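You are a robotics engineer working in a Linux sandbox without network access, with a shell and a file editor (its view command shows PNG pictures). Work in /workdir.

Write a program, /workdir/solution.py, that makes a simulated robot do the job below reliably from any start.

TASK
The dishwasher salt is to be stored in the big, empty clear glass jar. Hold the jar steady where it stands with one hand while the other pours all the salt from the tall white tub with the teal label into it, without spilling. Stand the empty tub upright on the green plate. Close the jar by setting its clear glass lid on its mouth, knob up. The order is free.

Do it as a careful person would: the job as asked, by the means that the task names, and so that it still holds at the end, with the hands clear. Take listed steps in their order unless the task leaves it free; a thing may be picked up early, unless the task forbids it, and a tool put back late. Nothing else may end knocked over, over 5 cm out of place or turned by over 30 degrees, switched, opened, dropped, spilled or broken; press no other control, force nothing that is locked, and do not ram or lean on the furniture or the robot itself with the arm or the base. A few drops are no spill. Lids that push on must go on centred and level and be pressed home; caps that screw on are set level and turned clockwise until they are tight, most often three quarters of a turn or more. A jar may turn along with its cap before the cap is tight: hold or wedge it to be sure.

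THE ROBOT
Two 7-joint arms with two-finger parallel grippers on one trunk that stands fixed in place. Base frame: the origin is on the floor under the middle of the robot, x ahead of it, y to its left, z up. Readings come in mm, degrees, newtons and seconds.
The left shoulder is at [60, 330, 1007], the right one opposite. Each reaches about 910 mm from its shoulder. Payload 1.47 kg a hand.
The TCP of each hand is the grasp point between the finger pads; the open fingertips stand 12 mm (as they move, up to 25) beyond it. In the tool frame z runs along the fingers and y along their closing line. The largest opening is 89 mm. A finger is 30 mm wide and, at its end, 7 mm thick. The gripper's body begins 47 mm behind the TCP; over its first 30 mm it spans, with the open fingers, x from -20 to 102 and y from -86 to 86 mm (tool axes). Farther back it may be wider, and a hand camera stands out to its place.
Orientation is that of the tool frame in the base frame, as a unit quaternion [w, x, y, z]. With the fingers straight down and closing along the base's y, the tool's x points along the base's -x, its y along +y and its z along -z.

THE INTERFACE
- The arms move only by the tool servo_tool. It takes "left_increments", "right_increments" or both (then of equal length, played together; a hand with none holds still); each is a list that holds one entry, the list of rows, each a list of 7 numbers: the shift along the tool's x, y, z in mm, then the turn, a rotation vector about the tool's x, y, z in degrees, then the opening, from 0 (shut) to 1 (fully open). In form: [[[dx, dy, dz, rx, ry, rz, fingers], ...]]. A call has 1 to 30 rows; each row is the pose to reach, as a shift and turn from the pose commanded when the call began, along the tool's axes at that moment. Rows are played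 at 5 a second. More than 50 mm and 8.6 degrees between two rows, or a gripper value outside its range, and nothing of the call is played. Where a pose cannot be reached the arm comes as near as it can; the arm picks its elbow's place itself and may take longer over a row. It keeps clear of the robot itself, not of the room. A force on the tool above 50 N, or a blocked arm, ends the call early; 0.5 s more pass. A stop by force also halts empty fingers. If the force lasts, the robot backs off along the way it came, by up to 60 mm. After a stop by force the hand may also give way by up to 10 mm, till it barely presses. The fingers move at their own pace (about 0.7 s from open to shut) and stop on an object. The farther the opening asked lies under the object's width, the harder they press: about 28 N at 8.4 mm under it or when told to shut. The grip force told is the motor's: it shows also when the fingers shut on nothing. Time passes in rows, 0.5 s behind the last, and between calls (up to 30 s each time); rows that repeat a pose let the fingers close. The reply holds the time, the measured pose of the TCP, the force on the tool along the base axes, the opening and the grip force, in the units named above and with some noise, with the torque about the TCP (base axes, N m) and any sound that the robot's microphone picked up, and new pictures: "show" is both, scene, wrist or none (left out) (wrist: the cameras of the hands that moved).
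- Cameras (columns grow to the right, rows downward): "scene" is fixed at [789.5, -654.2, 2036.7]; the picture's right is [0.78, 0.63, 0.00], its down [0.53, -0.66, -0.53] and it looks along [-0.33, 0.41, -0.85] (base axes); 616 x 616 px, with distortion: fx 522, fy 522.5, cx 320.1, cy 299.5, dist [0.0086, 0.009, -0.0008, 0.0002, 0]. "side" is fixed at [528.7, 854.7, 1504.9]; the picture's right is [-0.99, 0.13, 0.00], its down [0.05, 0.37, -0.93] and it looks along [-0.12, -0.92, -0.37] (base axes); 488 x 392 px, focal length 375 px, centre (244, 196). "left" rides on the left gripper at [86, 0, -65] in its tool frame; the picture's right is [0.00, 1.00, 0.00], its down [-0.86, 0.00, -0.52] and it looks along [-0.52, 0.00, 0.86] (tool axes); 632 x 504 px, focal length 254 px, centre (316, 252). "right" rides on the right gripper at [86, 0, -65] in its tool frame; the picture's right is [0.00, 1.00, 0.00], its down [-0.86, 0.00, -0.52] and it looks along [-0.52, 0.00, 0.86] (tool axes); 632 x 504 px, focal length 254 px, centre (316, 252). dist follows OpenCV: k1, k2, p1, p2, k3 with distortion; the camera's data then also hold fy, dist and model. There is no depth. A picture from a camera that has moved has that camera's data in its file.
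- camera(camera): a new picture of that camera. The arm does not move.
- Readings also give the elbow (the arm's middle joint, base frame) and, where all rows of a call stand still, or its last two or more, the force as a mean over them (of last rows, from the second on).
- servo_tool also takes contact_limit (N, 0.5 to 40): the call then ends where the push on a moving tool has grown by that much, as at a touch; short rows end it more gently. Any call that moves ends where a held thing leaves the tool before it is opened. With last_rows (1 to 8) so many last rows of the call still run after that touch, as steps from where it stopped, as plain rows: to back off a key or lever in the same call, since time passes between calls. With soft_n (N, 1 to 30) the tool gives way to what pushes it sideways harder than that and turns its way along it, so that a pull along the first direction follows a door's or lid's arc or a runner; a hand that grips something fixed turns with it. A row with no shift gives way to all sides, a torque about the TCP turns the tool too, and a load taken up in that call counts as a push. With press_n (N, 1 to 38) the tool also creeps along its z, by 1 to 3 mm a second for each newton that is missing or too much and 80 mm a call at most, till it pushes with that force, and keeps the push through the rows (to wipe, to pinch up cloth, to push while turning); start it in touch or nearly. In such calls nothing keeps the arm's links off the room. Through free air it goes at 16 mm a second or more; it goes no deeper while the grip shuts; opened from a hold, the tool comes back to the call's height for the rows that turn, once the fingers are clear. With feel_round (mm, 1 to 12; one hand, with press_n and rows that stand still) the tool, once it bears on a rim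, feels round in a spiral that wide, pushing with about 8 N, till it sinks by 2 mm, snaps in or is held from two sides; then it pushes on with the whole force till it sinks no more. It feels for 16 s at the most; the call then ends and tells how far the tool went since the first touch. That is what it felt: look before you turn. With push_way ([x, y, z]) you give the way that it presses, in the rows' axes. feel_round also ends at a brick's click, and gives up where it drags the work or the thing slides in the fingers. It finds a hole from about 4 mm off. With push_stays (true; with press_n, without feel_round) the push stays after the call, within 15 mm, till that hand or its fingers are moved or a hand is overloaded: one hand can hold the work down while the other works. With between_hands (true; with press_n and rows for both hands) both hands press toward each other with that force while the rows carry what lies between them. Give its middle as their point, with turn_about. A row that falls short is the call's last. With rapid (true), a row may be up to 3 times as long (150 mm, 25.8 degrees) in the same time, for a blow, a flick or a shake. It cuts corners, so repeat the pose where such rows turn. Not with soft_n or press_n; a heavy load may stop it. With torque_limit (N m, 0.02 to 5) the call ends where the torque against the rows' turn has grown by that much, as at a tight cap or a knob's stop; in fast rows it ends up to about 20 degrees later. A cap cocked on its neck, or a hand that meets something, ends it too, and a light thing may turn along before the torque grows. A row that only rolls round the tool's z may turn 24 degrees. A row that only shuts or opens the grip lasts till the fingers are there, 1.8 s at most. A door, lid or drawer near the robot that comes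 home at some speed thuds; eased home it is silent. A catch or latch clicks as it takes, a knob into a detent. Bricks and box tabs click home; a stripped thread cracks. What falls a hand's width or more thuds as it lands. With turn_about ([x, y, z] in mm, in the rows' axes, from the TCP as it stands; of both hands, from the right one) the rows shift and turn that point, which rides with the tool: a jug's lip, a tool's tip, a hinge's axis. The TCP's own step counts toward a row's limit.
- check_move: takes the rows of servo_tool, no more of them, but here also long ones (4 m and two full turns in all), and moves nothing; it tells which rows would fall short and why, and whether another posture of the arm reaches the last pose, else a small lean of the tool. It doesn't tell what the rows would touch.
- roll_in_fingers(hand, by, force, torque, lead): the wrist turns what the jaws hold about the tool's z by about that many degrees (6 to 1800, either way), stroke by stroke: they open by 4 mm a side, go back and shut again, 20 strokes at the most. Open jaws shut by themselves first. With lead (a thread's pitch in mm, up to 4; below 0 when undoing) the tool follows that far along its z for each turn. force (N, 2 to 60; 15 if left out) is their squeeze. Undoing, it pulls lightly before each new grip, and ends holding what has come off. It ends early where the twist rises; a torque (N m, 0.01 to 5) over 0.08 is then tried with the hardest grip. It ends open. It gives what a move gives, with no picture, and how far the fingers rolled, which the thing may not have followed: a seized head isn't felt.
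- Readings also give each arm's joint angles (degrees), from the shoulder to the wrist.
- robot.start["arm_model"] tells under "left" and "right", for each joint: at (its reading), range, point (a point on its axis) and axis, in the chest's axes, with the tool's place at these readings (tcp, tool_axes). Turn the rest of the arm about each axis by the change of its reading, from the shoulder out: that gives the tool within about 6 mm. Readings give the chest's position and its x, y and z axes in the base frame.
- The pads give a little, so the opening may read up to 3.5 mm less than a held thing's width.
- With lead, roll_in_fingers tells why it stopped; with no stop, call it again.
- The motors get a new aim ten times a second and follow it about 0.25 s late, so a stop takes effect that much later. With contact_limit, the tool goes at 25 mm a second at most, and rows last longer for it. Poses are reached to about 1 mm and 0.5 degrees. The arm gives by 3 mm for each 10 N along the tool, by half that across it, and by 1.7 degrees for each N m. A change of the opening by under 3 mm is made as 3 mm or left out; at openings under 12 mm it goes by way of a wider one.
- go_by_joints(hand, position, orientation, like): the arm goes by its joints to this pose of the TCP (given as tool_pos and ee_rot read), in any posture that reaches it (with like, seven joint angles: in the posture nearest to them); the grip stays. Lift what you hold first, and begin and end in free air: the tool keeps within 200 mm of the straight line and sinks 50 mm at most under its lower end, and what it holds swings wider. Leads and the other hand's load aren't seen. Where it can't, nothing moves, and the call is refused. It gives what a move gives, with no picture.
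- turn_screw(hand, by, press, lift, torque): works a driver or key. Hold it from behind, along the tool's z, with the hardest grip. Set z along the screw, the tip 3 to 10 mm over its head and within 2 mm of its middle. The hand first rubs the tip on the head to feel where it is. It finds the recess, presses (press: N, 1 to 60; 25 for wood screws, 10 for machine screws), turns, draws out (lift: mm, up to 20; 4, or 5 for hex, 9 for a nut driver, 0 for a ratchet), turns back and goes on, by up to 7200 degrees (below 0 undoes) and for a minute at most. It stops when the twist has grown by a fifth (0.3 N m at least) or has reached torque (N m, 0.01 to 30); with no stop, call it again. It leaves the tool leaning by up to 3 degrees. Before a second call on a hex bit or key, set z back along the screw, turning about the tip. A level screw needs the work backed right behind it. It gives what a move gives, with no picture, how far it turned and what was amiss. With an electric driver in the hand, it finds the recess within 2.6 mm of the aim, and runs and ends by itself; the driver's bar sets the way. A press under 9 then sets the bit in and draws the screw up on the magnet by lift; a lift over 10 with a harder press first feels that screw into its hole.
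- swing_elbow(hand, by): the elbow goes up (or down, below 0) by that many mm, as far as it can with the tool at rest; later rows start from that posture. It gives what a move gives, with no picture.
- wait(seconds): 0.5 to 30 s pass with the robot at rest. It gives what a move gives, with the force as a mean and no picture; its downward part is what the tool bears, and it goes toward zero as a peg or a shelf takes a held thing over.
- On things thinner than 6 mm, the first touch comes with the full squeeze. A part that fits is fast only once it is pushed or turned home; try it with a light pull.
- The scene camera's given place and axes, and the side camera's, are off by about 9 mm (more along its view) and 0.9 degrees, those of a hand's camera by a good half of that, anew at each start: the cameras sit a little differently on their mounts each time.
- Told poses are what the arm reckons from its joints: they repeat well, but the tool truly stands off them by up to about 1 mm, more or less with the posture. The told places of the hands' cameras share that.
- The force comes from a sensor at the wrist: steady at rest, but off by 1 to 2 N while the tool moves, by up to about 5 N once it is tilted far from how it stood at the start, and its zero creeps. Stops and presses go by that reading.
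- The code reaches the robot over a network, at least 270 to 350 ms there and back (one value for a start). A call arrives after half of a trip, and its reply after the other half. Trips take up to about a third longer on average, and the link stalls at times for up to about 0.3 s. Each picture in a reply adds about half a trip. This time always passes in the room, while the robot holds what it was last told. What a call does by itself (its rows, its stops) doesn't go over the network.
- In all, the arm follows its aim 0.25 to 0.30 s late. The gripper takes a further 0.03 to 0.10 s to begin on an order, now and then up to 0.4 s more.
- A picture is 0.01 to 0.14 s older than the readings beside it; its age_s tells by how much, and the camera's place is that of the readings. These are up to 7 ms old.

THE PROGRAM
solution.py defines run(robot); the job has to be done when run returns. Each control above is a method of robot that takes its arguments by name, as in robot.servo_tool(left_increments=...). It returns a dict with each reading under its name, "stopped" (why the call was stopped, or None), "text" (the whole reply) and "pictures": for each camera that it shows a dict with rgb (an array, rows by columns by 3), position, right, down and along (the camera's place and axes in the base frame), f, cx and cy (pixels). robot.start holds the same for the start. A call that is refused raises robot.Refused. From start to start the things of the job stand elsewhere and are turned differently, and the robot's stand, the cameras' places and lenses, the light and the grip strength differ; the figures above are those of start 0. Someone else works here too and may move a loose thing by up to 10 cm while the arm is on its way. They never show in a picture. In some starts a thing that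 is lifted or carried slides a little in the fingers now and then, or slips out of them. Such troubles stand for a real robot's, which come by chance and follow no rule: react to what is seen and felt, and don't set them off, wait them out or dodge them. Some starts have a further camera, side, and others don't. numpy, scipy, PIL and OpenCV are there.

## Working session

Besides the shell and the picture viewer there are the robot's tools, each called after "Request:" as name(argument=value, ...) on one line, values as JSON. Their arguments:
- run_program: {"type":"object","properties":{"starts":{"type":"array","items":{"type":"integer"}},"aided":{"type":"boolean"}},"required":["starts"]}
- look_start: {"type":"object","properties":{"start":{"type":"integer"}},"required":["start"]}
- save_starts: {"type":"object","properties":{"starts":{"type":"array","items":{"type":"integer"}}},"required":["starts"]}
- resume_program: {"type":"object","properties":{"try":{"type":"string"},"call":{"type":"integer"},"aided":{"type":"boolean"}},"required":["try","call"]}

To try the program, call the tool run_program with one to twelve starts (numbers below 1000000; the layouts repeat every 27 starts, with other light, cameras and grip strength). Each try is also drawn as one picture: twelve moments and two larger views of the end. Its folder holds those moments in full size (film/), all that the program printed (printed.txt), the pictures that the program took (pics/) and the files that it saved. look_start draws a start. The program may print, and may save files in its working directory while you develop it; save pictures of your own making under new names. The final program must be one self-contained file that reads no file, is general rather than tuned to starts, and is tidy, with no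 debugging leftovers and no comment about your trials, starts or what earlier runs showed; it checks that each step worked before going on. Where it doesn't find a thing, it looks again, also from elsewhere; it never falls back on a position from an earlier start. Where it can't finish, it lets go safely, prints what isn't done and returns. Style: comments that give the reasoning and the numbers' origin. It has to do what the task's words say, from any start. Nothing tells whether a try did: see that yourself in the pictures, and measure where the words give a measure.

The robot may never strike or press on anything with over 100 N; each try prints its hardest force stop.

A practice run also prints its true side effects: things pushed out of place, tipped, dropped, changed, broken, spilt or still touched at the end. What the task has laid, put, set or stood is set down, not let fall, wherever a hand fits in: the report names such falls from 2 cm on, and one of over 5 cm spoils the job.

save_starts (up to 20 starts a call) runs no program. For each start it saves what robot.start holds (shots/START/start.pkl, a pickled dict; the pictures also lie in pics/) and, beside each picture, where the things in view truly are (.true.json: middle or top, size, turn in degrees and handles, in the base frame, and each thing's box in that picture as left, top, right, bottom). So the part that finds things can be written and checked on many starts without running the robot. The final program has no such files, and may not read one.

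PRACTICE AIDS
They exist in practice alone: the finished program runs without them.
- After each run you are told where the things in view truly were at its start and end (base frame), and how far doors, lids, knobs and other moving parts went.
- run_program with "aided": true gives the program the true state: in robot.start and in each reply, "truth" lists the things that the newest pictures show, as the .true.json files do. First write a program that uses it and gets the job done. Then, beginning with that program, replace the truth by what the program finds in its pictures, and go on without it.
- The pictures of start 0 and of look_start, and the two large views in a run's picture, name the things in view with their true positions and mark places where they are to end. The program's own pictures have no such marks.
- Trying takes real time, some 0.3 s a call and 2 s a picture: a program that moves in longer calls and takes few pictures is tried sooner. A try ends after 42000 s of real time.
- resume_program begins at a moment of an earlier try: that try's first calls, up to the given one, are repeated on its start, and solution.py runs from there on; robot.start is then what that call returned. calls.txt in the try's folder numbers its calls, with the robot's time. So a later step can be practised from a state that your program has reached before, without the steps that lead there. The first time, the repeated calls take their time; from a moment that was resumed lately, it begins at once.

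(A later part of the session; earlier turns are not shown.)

View /workdir/v/a.png

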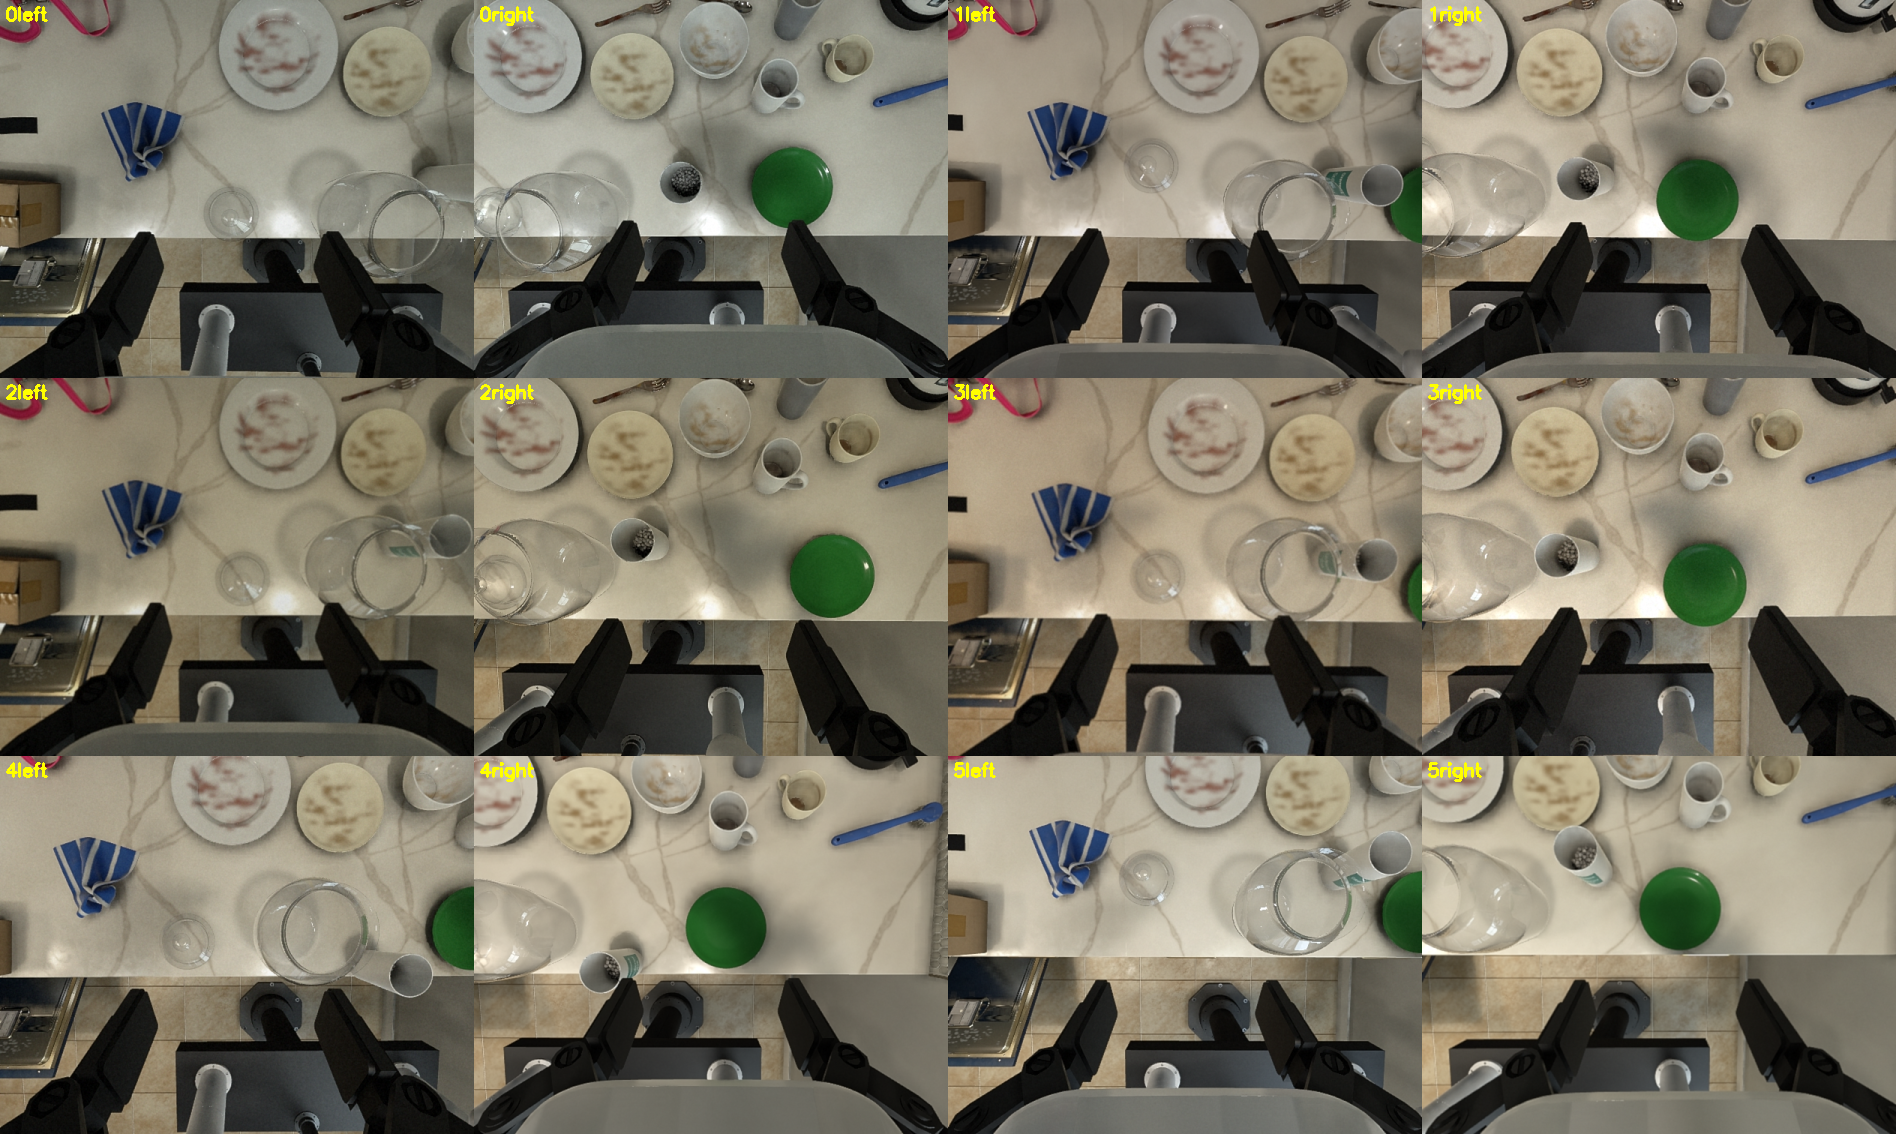

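Request:
run_program(starts=[14,15,16,17,18,19,20,21,22,23,24,26], aided=true)

```text
start 14: the program ran to its end; ended at 30 s after 19 calls; force stops 0; side effects: none; picture: runs/007_start14/film.png
truly, at the start (base frame, mm): glass jar middle [628.0, 93.0, 1024.0], turned -3.0 degrees; softener salt tub middle [621.0, -142.0, 979.0], turned 40.0 degrees; side plate middle [591.0, -363.0, 924.0], turned -116.0 degrees; glass jar lid middle [676.0, 300.0, 948.0], turned -18.0 degrees
truly, at the end (base frame, mm): glass jar middle [628.0, 93.0, 1024.0], turned -3.0 degrees; softener salt tub middle [621.0, -142.0, 979.0], turned 40.0 degrees; side plate middle [591.0, -363.0, 924.0], turned -116.0 degrees; glass jar lid middle [734.0, 315.0, 948.0], turned -20.0 degrees; dish cloth middle [702.0, 532.0, 927.0], its own corners [[622.0, 569.0, 915.0], [635.0, 510.0, 916.0], [769.0, 430.0, 915.0], [778.0, 639.0, 915.0]], 53% lying open; dinner plate middle [910.0, 210.0, 926.0], turned -90.0 degrees; utensil drawer middle [688.0, 228.0, 727.0], slid to 0.0 (shut 0.0, open 420.0); mug middle [805.0, -380.0, 961.0], turned -120.0 degrees; side plate middle [860.0, -40.0, 924.0], turned -90.0 degrees; cereal bowl middle [910.0, -235.0, 948.0], turned -90.0 degrees; towel drawer middle [687.0, -440.0, 725.0], slid to 0.0 (shut 0.0, open 420.0)
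truly, parts that move: towel drawer slides from 0 (shut) to 420 (open) mm: 0 at the start, 0 to 0 on the way, 0 at the end; utensil drawer slides from 0 (shut) to 420 (open) mm: 0 at the start, 0 to 0 on the way, 0 at the end

start 15: the program ran to its end; ended at 33 s after 19 calls; force stops 0; side effects: none; picture: runs/007_start15/film.png
truly, at the start (base frame, mm): glass jar middle [634.0, 9.0, 1024.0], turned -14.0 degrees; softener salt tub middle [696.0, -199.0, 979.0], turned -4.0 degrees; side plate middle [630.0, -490.0, 924.0], turned 22.0 degrees; glass jar lid middle [727.0, 234.0, 948.0], turned -66.0 degrees
truly, at the end (base frame, mm): glass jar middle [634.0, 9.0, 1024.0], turned -14.0 degrees; softener salt tub middle [696.0, -199.0, 979.0], turned -4.0 degrees; side plate middle [630.0, -490.0, 924.0], turned 22.0 degrees; glass jar lid middle [727.0, 234.0, 948.0], turned -66.0 degrees; dish cloth middle [752.0, 482.0, 927.0], its own corners [[672.0, 519.0, 915.0], [685.0, 460.0, 916.0], [819.0, 380.0, 915.0], [828.0, 589.0, 915.0]], 53% lying open; dinner plate middle [960.0, 160.0, 926.0], turned -90.0 degrees; mug middle [855.0, -430.0, 961.0], turned -120.0 degrees; side plate middle [910.0, -90.0, 924.0], turned -90.0 degrees; utensil drawer middle [738.0, 178.0, 727.0], slid to 0.0 (shut 0.0, open 420.0); cereal bowl middle [960.0, -285.0, 948.0], turned -90.0 degrees; towel drawer middle [737.0, -490.0, 725.0], slid to 0.0 (shut 0.0, open 420.0)
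truly, parts that move: towel drawer slides from 0 (shut) to 420 (open) mm: 0 at the start, 0 to 0 on the way, 0 at the end; utensil drawer slides from 0 (shut) to 420 (open) mm: 0 at the start, 0 to 0 on the way, 0 at the end

start 16: the program ran to its end; ended at 30 s after 19 calls; force stops 0; side effects: none; picture: runs/007_start16/film.png
truly, at the start (base frame, mm): glass jar middle [481.0, 75.0, 1024.0], turned 97.0 degrees; softener salt tub middle [535.0, -132.0, 979.0], turned -84.0 degrees; side plate middle [526.0, -332.0, 924.0], turned 170.0 degrees; glass jar lid middle [609.0, 295.0, 948.0], turned -83.0 degrees; dish cloth middle [652.0, 532.0, 927.0], its own corners [[572.0, 569.0, 915.0], [585.0, 510.0, 916.0], [719.0, 430.0, 915.0], [728.0, 639.0, 915.0]], 53% lying open
truly, at the end (base frame, mm): glass jar middle [481.0, 75.0, 1024.0], turned 97.0 degrees; softener salt tub middle [535.0, -132.0, 979.0], turned -84.0 degrees; side plate middle [526.0, -332.0, 924.0], turned 170.0 degrees; glass jar lid middle [609.0, 295.0, 948.0], turned -83.0 degrees; dish cloth middle [652.0, 532.0, 927.0], its own corners [[572.0, 569.0, 915.0], [585.0, 510.0, 916.0], [719.0, 430.0, 915.0], [728.0, 639.0, 915.0]], 53% lying open; dinner plate middle [860.0, 210.0, 926.0], turned -90.0 degrees; utensil drawer middle [638.0, 228.0, 727.0], slid to 0.0 (shut 0.0, open 420.0); mug middle [755.0, -380.0, 961.0], turned -120.0 degrees; side plate middle [810.0, -40.0, 924.0], turned -90.0 degrees; cereal bowl middle [860.0, -235.0, 948.0], turned -90.0 degrees; towel drawer middle [637.0, -440.0, 725.0], slid to 0.0 (shut 0.0, open 420.0)
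truly, parts that move: towel drawer slides from 0 (shut) to 420 (open) mm: 0 at the start, 0 to 0 on the way, 0 at the end; utensil drawer slides from 0 (shut) to 420 (open) mm: 0 at the start, 0 to 0 on the way, 0 at the end

start 17: the program ran to its end; ended at 31 s after 19 calls; force stops 0; side effects: none; picture: runs/007_start17/film.png
truly, at the start (base frame, mm): glass jar middle [495.0, 52.0, 1024.0], turned 125.0 degrees; softener salt tub middle [457.0, -140.0, 979.0], turned 168.0 degrees; side plate middle [516.0, -365.0, 924.0], turned -108.0 degrees; glass jar lid middle [504.0, 284.0, 948.0], turned -76.0 degrees
truly, at the end (base frame, mm): glass jar middle [495.0, 52.0, 1024.0], turned 125.0 degrees; softener salt tub middle [457.0, -140.0, 979.0], turned 168.0 degrees; side plate middle [516.0, -365.0, 924.0], turned -108.0 degrees; glass jar lid middle [504.0, 284.0, 948.0], turned -76.0 degrees; dish cloth middle [652.0, 532.0, 927.0], its own corners [[572.0, 569.0, 915.0], [585.0, 510.0, 916.0], [719.0, 430.0, 915.0], [728.0, 639.0, 915.0]], 53% lying open; utensil drawer middle [638.0, 228.0, 727.0], slid to 0.0 (shut 0.0, open 420.0); dinner plate middle [860.0, 210.0, 926.0], turned -90.0 degrees; mug middle [755.0, -380.0, 961.0], turned -120.0 degrees
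truly, parts that move: utensil drawer slides from 0 (shut) to 420 (open) mm: 0 at the start, 0 to 0 on the way, 0 at the end

start 18: the program ran to its end; ended at 29 s after 19 calls; force stops 0; side effects: none; picture: runs/007_start18/film.png
truly, at the start (base frame, mm): glass jar middle [630.0, 50.0, 1024.0], turned -70.0 degrees; softener salt tub middle [642.0, -132.0, 979.0], turned 2.0 degrees; side plate middle [514.0, -310.0, 924.0], turned 90.0 degrees; glass jar lid middle [529.0, 305.0, 948.0], turned 120.0 degrees
truly, at the end (base frame, mm): glass jar middle [630.0, 50.0, 1024.0], turned -70.0 degrees; softener salt tub middle [642.0, -132.0, 979.0], turned 2.0 degrees; side plate middle [514.0, -310.0, 924.0], turned 90.0 degrees; glass jar lid middle [529.0, 305.0, 948.0], turned 120.0 degrees; side plate middle [810.0, -40.0, 924.0], turned -90.0 degrees; mug middle [755.0, -380.0, 961.0], turned -120.0 degrees; dish cloth middle [652.0, 532.0, 927.0], its own corners [[572.0, 569.0, 915.0], [585.0, 510.0, 916.0], [719.0, 430.0, 915.0], [728.0, 639.0, 915.0]], 53% lying open; cereal bowl middle [860.0, -235.0, 948.0], turned -90.0 degrees; dinner plate middle [860.0, 210.0, 926.0], turned -90.0 degrees; fork middle [965.0, -40.0, 925.0], turned -76.0 degrees; teaspoon middle [985.0, -260.0, 921.0], turned -105.0 degrees

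start 19: the program ran to its end; ended at 29 s after 19 calls; force stops 0; side effects: none; picture: runs/007_start19/film.png
truly, at the start (base frame, mm): glass jar middle [526.0, 172.0, 1024.0], turned 91.0 degrees; softener salt tub middle [635.0, -90.0, 979.0], turned -83.0 degrees; side plate middle [527.0, -459.0, 924.0], turned 142.0 degrees; glass jar lid middle [573.0, 362.0, 948.0], turned -105.0 degrees
truly, at the end (base frame, mm): glass jar middle [526.0, 172.0, 1024.0], turned 91.0 degrees; softener salt tub middle [635.0, -90.0, 979.0], turned -83.0 degrees; side plate middle [527.0, -459.0, 924.0], turned 142.0 degrees; glass jar lid middle [573.0, 362.0, 948.0], turned -105.0 degrees; dish cloth middle [652.0, 582.0, 927.0], its own corners [[572.0, 619.0, 915.0], [585.0, 560.0, 916.0], [719.0, 480.0, 915.0], [728.0, 689.0, 915.0]], 53% lying open; mug middle [755.0, -330.0, 961.0], turned -120.0 degrees; side plate middle [810.0, 10.0, 924.0], turned -90.0 degrees; cereal bowl middle [860.0, -185.0, 948.0], turned -90.0 degrees; utensil drawer middle [638.0, 278.0, 727.0], slid to 0.0 (shut 0.0, open 420.0); dinner plate middle [860.0, 260.0, 926.0], turned -90.0 degrees; towel drawer middle [637.0, -390.0, 725.0], slid to 0.0 (shut 0.0, open 420.0); fork middle [965.0, 10.0, 925.0], turned -76.0 degrees; teaspoon middle [985.0, -210.0, 921.0], turned -105.0 degrees
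truly, parts that move: towel drawer slides from 0 (shut) to 420 (open) mm: 0 at the start, 0 to 0 on the way, 0 at the end; utensil drawer slides from 0 (shut) to 420 (open) mm: 0 at the start, 0 to 0 on the way, 0 at the end

start 20: the program ran to its end; ended at 30 s after 19 calls; force stops 0; side effects: none; picture: runs/007_start20/film.png
truly, at the start (base frame, mm): glass jar middle [565.0, 35.0, 1024.0], turned -82.0 degrees; softener salt tub middle [765.0, -246.0, 979.0], turned 179.0 degrees; side plate middle [555.0, -284.0, 924.0], turned -78.0 degrees; glass jar lid middle [687.0, 281.0, 948.0], turned -179.0 degrees; dish cloth middle [702.0, 482.0, 927.0], its own corners [[622.0, 519.0, 915.0], [635.0, 460.0, 916.0], [769.0, 380.0, 915.0], [778.0, 589.0, 915.0]], 53% lying open
truly, at the end (base frame, mm): glass jar middle [565.0, 35.0, 1024.0], turned -82.0 degrees; softener salt tub middle [765.0, -246.0, 979.0], turned 179.0 degrees; side plate middle [555.0, -284.0, 924.0], turned -78.0 degrees; glass jar lid middle [687.0, 281.0, 948.0], turned -179.0 degrees; mug middle [805.0, -430.0, 961.0], turned -120.0 degrees; cereal bowl middle [910.0, -285.0, 948.0], turned -90.0 degrees; dish cloth middle [702.0, 482.0, 927.0], its own corners [[622.0, 519.0, 915.0], [635.0, 460.0, 916.0], [769.0, 380.0, 915.0], [778.0, 589.0, 915.0]], 53% lying open; side plate middle [860.0, -90.0, 924.0], turned -90.0 degrees; dinner plate middle [910.0, 160.0, 926.0], turned -90.0 degrees; teaspoon middle [1035.0, -310.0, 921.0], turned -105.0 degrees; fork middle [1015.0, -90.0, 925.0], turned -76.0 degrees; mug middle [1000.0, -480.0, 961.0], turned -40.0 degrees; teacup middle [885.0, -575.0, 945.0], turned 50.0 degrees

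start 21: the program ran to its end; ended at 31 s after 19 calls; force stops 0; side effects: none; picture: runs/007_start21/film.png
truly, at the start (base frame, mm): glass jar middle [561.0, 10.0, 1024.0], turned 23.0 degrees; softener salt tub middle [467.0, -192.0, 979.0], turned -16.0 degrees; side plate middle [515.0, -512.0, 924.0], turned -151.0 degrees; glass jar lid middle [565.0, 248.0, 948.0], turned 145.0 degrees; dish cloth middle [652.0, 482.0, 927.0], its own corners [[572.0, 519.0, 915.0], [585.0, 460.0, 916.0], [719.0, 380.0, 915.0], [728.0, 589.0, 915.0]], 53% lying open
truly, at the end (base frame, mm): glass jar middle [561.0, 10.0, 1024.0], turned 23.0 degrees; softener salt tub middle [467.0, -192.0, 979.0], turned -16.0 degrees; side plate middle [515.0, -512.0, 924.0], turned -151.0 degrees; glass jar lid middle [565.0, 248.0, 948.0], turned 145.0 degrees; dish cloth middle [652.0, 482.0, 927.0], its own corners [[572.0, 519.0, 915.0], [585.0, 460.0, 916.0], [719.0, 380.0, 915.0], [728.0, 589.0, 915.0]], 53% lying open; utensil drawer middle [638.0, 178.0, 727.0], slid to 0.0 (shut 0.0, open 420.0); dinner plate middle [860.0, 160.0, 926.0], turned -90.0 degrees; mug middle [755.0, -430.0, 961.0], turned -120.0 degrees
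truly, parts that move: utensil drawer slides from 0 (shut) to 420 (open) mm: 0 at the start, 0 to 0 on the way, 0 at the end

start 22: the program ran to its end; ended at 27 s after 19 calls; force stops 0; side effects: none; picture: runs/007_start22/film.png
truly, at the start (base frame, mm): glass jar middle [538.0, 123.0, 1024.0], turned -118.0 degrees; softener salt tub middle [536.0, -83.0, 979.0], turned 89.0 degrees; side plate middle [528.0, -321.0, 924.0], turned -63.0 degrees; glass jar lid middle [611.0, 387.0, 948.0], turned -164.0 degrees
truly, at the end (base frame, mm): glass jar middle [538.0, 123.0, 1024.0], turned -118.0 degrees; softener salt tub middle [536.0, -83.0, 979.0], turned 89.0 degrees; side plate middle [528.0, -321.0, 924.0], turned -63.0 degrees; glass jar lid middle [611.0, 387.0, 948.0], turned -164.0 degrees; dish cloth middle [652.0, 582.0, 927.0], its own corners [[572.0, 619.0, 915.0], [585.0, 560.0, 916.0], [719.0, 480.0, 915.0], [728.0, 689.0, 915.0]], 53% lying open; dinner plate middle [860.0, 260.0, 926.0], turned -90.0 degrees; utensil drawer middle [638.0, 278.0, 727.0], slid to 0.0 (shut 0.0, open 420.0); mug middle [755.0, -330.0, 961.0], turned -120.0 degrees; side plate middle [810.0, 10.0, 924.0], turned -90.0 degrees; cereal bowl middle [860.0, -185.0, 948.0], turned -90.0 degrees
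truly, parts that move: utensil drawer slides from 0 (shut) to 420 (open) mm: 0 at the start, 0 to 0 on the way, 0 at the end

start 23: the program ran to its end; ended at 30 s after 19 calls; force stops 0; side effects: none; picture: runs/007_start23/film.png
truly, at the start (base frame, mm): glass jar middle [494.0, 111.0, 1024.0], turned 23.0 degrees; softener salt tub middle [616.0, -81.0, 979.0], turned 177.0 degrees; side plate middle [518.0, -287.0, 924.0], turned -3.0 degrees; glass jar lid middle [533.0, 347.0, 948.0], turned 116.0 degrees
truly, at the end (base frame, mm): glass jar middle [494.0, 111.0, 1024.0], turned 23.0 degrees; softener salt tub middle [616.0, -81.0, 979.0], turned 177.0 degrees; side plate middle [518.0, -287.0, 924.0], turned -3.0 degrees; glass jar lid middle [533.0, 347.0, 948.0], turned 116.0 degrees; mug middle [755.0, -330.0, 961.0], turned -120.0 degrees; side plate middle [810.0, 10.0, 924.0], turned -90.0 degrees; dish cloth middle [652.0, 582.0, 927.0], its own corners [[572.0, 619.0, 915.0], [585.0, 560.0, 916.0], [719.0, 480.0, 915.0], [728.0, 689.0, 915.0]], 53% lying open; cereal bowl middle [860.0, -185.0, 948.0], turned -90.0 degrees; utensil drawer middle [638.0, 278.0, 727.0], slid to 0.0 (shut 0.0, open 420.0); dinner plate middle [860.0, 260.0, 926.0], turned -90.0 degrees; towel drawer middle [637.0, -390.0, 725.0], slid to 0.0 (shut 0.0, open 420.0); fork middle [965.0, 10.0, 925.0], turned -76.0 degrees
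truly, parts that move: towel drawer slides from 0 (shut) to 420 (open) mm: 0 at the start, 0 to 0 on the way, 0 at the end; utensil drawer slides from 0 (shut) to 420 (open) mm: 0 at the start, 0 to 0 on the way, 0 at the end

start 24: the program ran to its end; ended at 28 s after 19 calls; force stops 0; side effects: none; picture: runs/007_start24/film.png
truly, at the start (base frame, mm): glass jar middle [663.0, 107.0, 1024.0], turned -149.0 degrees; softener salt tub middle [701.0, -83.0, 979.0], turned -104.0 degrees; side plate middle [633.0, -367.0, 924.0], turned 113.0 degrees; glass jar lid middle [644.0, 356.0, 948.0], turned 86.0 degrees
truly, at the end (base frame, mm): glass jar middle [663.0, 107.0, 1024.0], turned -149.0 degrees; softener salt tub middle [701.0, -83.0, 979.0], turned -104.0 degrees; side plate middle [633.0, -367.0, 924.0], turned 113.0 degrees; glass jar lid middle [644.0, 356.0, 948.0], turned 86.0 degrees; dish cloth middle [752.0, 582.0, 927.0], its own corners [[672.0, 619.0, 915.0], [685.0, 560.0, 916.0], [819.0, 480.0, 915.0], [828.0, 689.0, 915.0]], 53% lying open; mug middle [855.0, -330.0, 961.0], turned -120.0 degrees; side plate middle [910.0, 10.0, 924.0], turned -90.0 degrees; cereal bowl middle [960.0, -185.0, 948.0], turned -90.0 degrees; utensil drawer middle [738.0, 278.0, 727.0], slid to 0.0 (shut 0.0, open 420.0); dinner plate middle [960.0, 260.0, 926.0], turned -90.0 degrees; towel drawer middle [737.0, -390.0, 725.0], slid to 0.0 (shut 0.0, open 420.0)
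truly, parts that move: towel drawer slides from 0 (shut) to 420 (open) mm: 0 at the start, 0 to 0 on the way, 0 at the end; utensil drawer slides from 0 (shut) to 420 (open) mm: 0 at the start, 0 to 0 on the way, 0 at the end

start 26: the program ran to its end; ended at 29 s after 19 calls; force stops 0; side effects: none; picture: runs/007_start26/film.png
truly, at the start (base frame, mm): glass jar middle [598.0, 111.0, 1024.0], turned -158.0 degrees; softener salt tub middle [672.0, -97.0, 979.0], turned 160.0 degrees; side plate middle [629.0, -320.0, 924.0], turned -44.0 degrees; glass jar lid middle [602.0, 358.0, 948.0], turned -168.0 degrees
truly, at the end (base frame, mm): glass jar middle [598.0, 111.0, 1024.0], turned -158.0 degrees; softener salt tub middle [672.0, -97.0, 979.0], turned 160.0 degrees; side plate middle [629.0, -320.0, 924.0], turned -44.0 degrees; glass jar lid middle [602.0, 358.0, 948.0], turned -168.0 degrees; dish cloth middle [752.0, 582.0, 927.0], its own corners [[672.0, 619.0, 915.0], [685.0, 560.0, 916.0], [819.0, 480.0, 915.0], [828.0, 689.0, 915.0]], 53% lying open; mug middle [855.0, -330.0, 961.0], turned -120.0 degrees; side plate middle [910.0, 10.0, 924.0], turned -90.0 degrees; cereal bowl middle [960.0, -185.0, 948.0], turned -90.0 degrees; utensil drawer middle [738.0, 278.0, 727.0], slid to 0.0 (shut 0.0, open 420.0); towel drawer middle [737.0, -390.0, 725.0], slid to 0.0 (shut 0.0, open 420.0); dinner plate middle [960.0, 260.0, 926.0], turned -90.0 degrees
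truly, parts that move: towel drawer slides from 0 (shut) to 420 (open) mm: 0 at the start, 0 to 0 on the way, 0 at the end; utensil drawer slides from 0 (shut) to 420 (open) mm: 0 at the start, 0 to 0 on the way, 0 at the end
```

```bash
cd /workdir; ls; ls dev runs v | head -100; cat dev/kin.py dev/xbase.py dev/xgeo.py
```

```text
dev
pics
runs
shots
solution.py
start0
v
dev:
common.py
data.py
fcal.pkl
fcal.py
geo.py
geo2.py
geo3.py
ikt.py
kin.py
prof.py
view0.py
x1.py
x2.py
x3.py
xbase.py
xgeo.py

runs:
003_start7
004_start7
005_start6
006_start0
006_start1
006_start10
006_start11
006_start12
006_start13
006_start2
006_start3
006_start4
006_start5
006_start8
006_start9
007_start14
007_start15
007_start16
007_start17
007_start18
007_start19
007_start20
007_start21
007_start22
007_start23
007_start24
007_start26

v:
a.png
b.png
c.png
import numpy as np
from scipy.spatial.transform import Rotation as Rot
def unit(v): v=np.asarray(v,float); return v/np.linalg.norm(v)
def rot(axis,deg):
    x,y,z=axis; a=np.radians(deg); K=np.array([[0,-z,y],[z,0,-x],[-y,x,0]])
    return np.eye(3)+np.sin(a)*K+(1-np.cos(a))*K@K
class Arm:
    def __init__(s,start,hand):
        m=start['arm_model'][hand]; c=np.array(start['chest position']); A=np.array(start['chest axes']).T
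        s.at=np.array(m['at']); s.rng=np.array(m['range'])
        s.pt=np.array(m['point'])@A.T+c; s.ax=np.array([unit(a) for a in m['axis']])@A.T
        s.tcp=A@np.array(m['tcp'])+c; s.R=Rot.from_matrix(A@np.array(m['tool_axes']).T).as_matrix()
    def fk(s,q):
        R=np.eye(3); t=np.zeros(3); P=[];A=[]
        for i in range(7):
            P.append(R@s.pt[i]+t); A.append(R@s.ax[i])
            Ri=rot(s.ax[i],q[i]-s.at[i]); t=t+R@(s.pt[i]-Ri@s.pt[i]); R=R@Ri
        return R@s.tcp+t,R@s.R,np.array(P),np.array(A)
    def ik(s,p,R,q0,it=60):
        q=np.array(q0,float)
        for _ in range(it):
            pp,RR,P,A=s.fk(q)
            e=np.r_[p-pp,Rot.from_matrix(R@RR.T).as_rotvec()*300]
            if np.linalg.norm(e)<0.3: return q,True
            J=np.vstack([np.cross(A,pp-P).T,A.T*300])
            dq=np.degrees(J.T@np.linalg.solve(J@J.T+400*np.eye(6),e))
            dq*=min(1,20/np.abs(dq).max())
            q=np.clip(q+dq,s.rng[:,0]+1,s.rng[:,1]-1)
        return q,False
def frame(z,x):
    z=unit(z); x=np.asarray(x,float); x=unit(x-z*(x@z)); return np.column_stack([x,np.cross(z,x),z])
import pickle
UP=np.array([0,0,1.])
def quat2R(q): return Rot.from_quat([q[1],q[2],q[3],q[0]]).as_matrix()
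def R2quat(R): q=Rot.from_matrix(R).as_quat(); return [float(q[3]),float(q[0]),float(q[1]),float(q[2])]
CAMP=np.array([86,0,-65.]); CAMR=np.array([[0,1,0],[-0.8564,0,-0.5164],[-0.5164,0,0.8564]]).T
def hd(a): return np.array([np.cos(np.radians(a)),np.sin(np.radians(a)),0])
def campose(pos,target,down):
    al=unit(np.asarray(target,float)-pos); d=unit(down-al*(al@down)); C=np.column_stack([np.cross(d,al),d,al])
    R=Rot.from_matrix(C@CAMR.T).as_matrix(); return pos-R@CAMP,R
class X:
    def __init__(s,robot):
        s.r=robot; s.st=robot.start; s.grip={h:min(1,s.st[h+'_gripper_width']/88.9) for h in('left','right')}; s.log=[]
        s.arm={h:Arm(robot.start,h) for h in ('left','right')} if 'arm_model' in robot.start else None
    def pose(s,h): return np.array(s.st[h+'_tool_pos']),quat2R(s.st[h+'_ee_rot'])
    def q(s,h): return np.array(s.st[h+'_joint angles'])
    def rep(s,h,tag=''):
        print(tag,h,s.st['time_s'],s.st[h+'_tool_pos'],'q',s.st[h+'_joint angles'],'F',s.st[h+'_ft_force'],'T',s.st[h+'_wrist_torque'],'w',s.st[h+'_gripper_width'],s.st[h+'_grasp_force'],s.st['stopped'])
    def move(s,h,p,R=None,grip=None,step=40,turn=7,hold=0,**kw):
        p0,R0=s.pose(h); R=R0 if R is None else R
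        if grip is not None: s.grip[h]=grip
        d=R0.T@(np.asarray(p,float)-p0); w=Rot.from_matrix(R0.T@R).as_rotvec(degrees=True)
        n=int(max(1,np.ceil(np.linalg.norm(d)/step),np.ceil(np.linalg.norm(w)/turn)))
        rows=[[*map(float,d*k/n),*map(float,w*k/n),s.grip[h]] for k in range(1,n+1)]
        rows+=[rows[-1]]*hold
        s.st=s.r.servo_tool(**{h+'_increments':[rows[:30]]},**kw)
        if len(rows)>30 and not s.st['stopped']: s.move(h,p,R,grip,step,turn,hold,**kw)
    def joints(s,h,p,R,like=None):
        kw={} if like is None else {'like':[float(v) for v in like]}
        s.st=s.r.go_by_joints(hand=h,position=[float(v) for v in p],orientation=R2quat(R),**kw)
    def snap(s,cam,tag=''):
        r=s.r.camera(camera=cam); s.log.append((tag,cam,{**s.st,**r})); return r['pictures'][cam]
    def save(s,name='log.pkl'): pickle.dump(s.log,open(name,'wb'))
def truth(st): return {t['name']:t for t in st['truth']} if isinstance(st['truth'],list) else st['truth']
def ik_sw(a,p,R,q0,sw,it=80):
    """sw: elbow turned about the shoulder-wrist line, from straight up toward the arm's own side"""
    q=np.array(q0,float); side=np.sign(a.pt[0][1])
    for _ in range(it):
        pp,RR,P,Ax=a.fk(q); d=unit(P[4]-P[0]); left=unit(np.cross(UP,d)); up=np.cross(d,left)
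        el=P[3]-P[0]; cur=np.arctan2(side*el@left,el@up); n=side*left*np.cos(cur)-up*np.sin(cur); rad=np.hypot(el@left,el@up)
        e=np.r_[p-pp,Rot.from_matrix(R@RR.T).as_rotvec()*300,(np.radians(sw)-cur)*rad]
        if np.linalg.norm(e)<1: return q,True
        Je=np.cross(Ax,P[3]-P)@n; Je[3:]=0; Jw=np.cross(Ax,P[4]-P)@n; Jw[4:]=0
        J=np.vstack([np.cross(Ax,pp-P).T,Ax.T*300,Je-Jw*(el@d)/np.linalg.norm(P[4]-P[0])])
        dq=np.degrees(J.T@np.linalg.solve(J@J.T+400*np.eye(7),e)); dq*=min(1,20/np.abs(dq).max())
        q=np.clip(q+dq,a.rng[:,0]+1,a.rng[:,1]-1)
    return q,False
def line(A_,B_,step=35,turn=7):
    (p0,R0),(p1,R1)=A_,B_; w=Rot.from_matrix(R0.T@R1).as_rotvec(); n=int(max(1,np.ceil(np.linalg.norm(p1-p0)/step),np.ceil(np.degrees(np.linalg.norm(w))/turn)))
    return [(p0+(p1-p0)*k/n,R0@Rot.from_rotvec(w*k/n).as_matrix()) for k in range(1,n+1)]
def sim(a,q,way):
    Q=[]; cur=a.fk(q)[:2]
    for w in way:
        for p,R in line(cur,w):
            q,ok=a.ik(p,R,q,20)
            if not ok: return None
            Q.append(q)
        cur=w
    return np.array(Q)
def side(hg,al=20): return frame(hd(hg)*np.cos(np.radians(al))-UP*np.sin(np.radians(al)),UP)
def chain(a,b,ra,rb=None,n=None):
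    a=np.array(a,float);b=np.array(b,float);rb=ra if rb is None else rb
    n=n or int(np.linalg.norm(b-a)/(0.6*min(ra,rb)))+2
    return [[*(a+(b-a)*u),ra+(rb-ra)*u] for u in np.linspace(0,1,n)]
def gripper(w):
    tip=12+13*(1-(w/89)**2); S=[]
    for s in (1,-1):
        for x in (-11,0,11):
            S+=chain((x,s*(w/2+4),tip-4),(x,s*(w/2+5),tip-35),5)
        for x in (-8,8):
            S+=chain((x,s*(w/2+10),tip-44),(x,s*(w/2+32),tip-72),10)
            S+=chain((x,s*(w/2+32),tip-72),(x,s*45,-88),10)
    S+=chain((0,-30,-67),(0,30,-67),21)+chain((0,-22,-100),(0,22,-100),33)+chain((0,-15,-130),(0,15,-130),38)
    S+=chain((-45,0,-95),(-45,0,-115),19)+[[92,0,-76,22]]+chain((85,0,-90),(40,0,-135),7)
    S+=chain((0,0,-160),(0,0,-250),44)
    return np.array(S)
JAR=np.array([(68,0),(92,90),(93,120),(90,150),(80,168),(61,185),(60,208),(66,217),(66,220)],float)
JP=np.vstack([np.linspace(a,b,12) for a,b in zip(JAR,JAR[1:])])
def place(S,p,R): return np.column_stack([S[:,:3]@R.T+p,S[:,3]])
def jar_gap(S):
    rz=np.column_stack([np.hypot(S[:,0],S[:,1]),S[:,2]])
    d=np.linalg.norm(rz[:,None]-JP,axis=2).min(1); inside=(rz[:,1]<220)&(rz[:,0]<np.interp(rz[:,1],JAR[:,1],JAR[:,0]))
    return (np.where(inside,-d,d)-S[:,3]).min()
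def gap(A,B): return (np.linalg.norm(A[:,None,:3]-B[None,:,:3],axis=2)-A[:,None,3]-B[None,:,3]).min()
TUB=np.array([[(35+4*z/130)*np.cos(a),(35+4*z/130)*np.sin(a),z,1] for z in np.arange(0,131,10) for a in np.radians(np.arange(0,360,12))])
def pour_pose(al,h,gam,pd,th,back,up,short=5):
    e1=hd(pd); e2=hd(pd+90); head=hd(pd-90+gam); a=np.radians(al)
    R0=frame(head*np.cos(a)-UP*np.sin(a),UP); p0=UP*h-head*short
    Q=rot(e2,th); lip=e1*39+UP*130; t=-e1*back+UP*(220+up)-Q@lip
    return Q@p0+t,Q@R0,place(TUB,t,Q)
def hold_pose(rd,beta,pitch):
    e=hd(rd); b=np.radians(beta); z=-e*np.sin(b)-UP*np.cos(b); x=hd(rd-90); R=frame(z,x); R=R@rot([0,1,0],pitch)
    return e*59+UP*205-R[:,2]*(25-0),R
```

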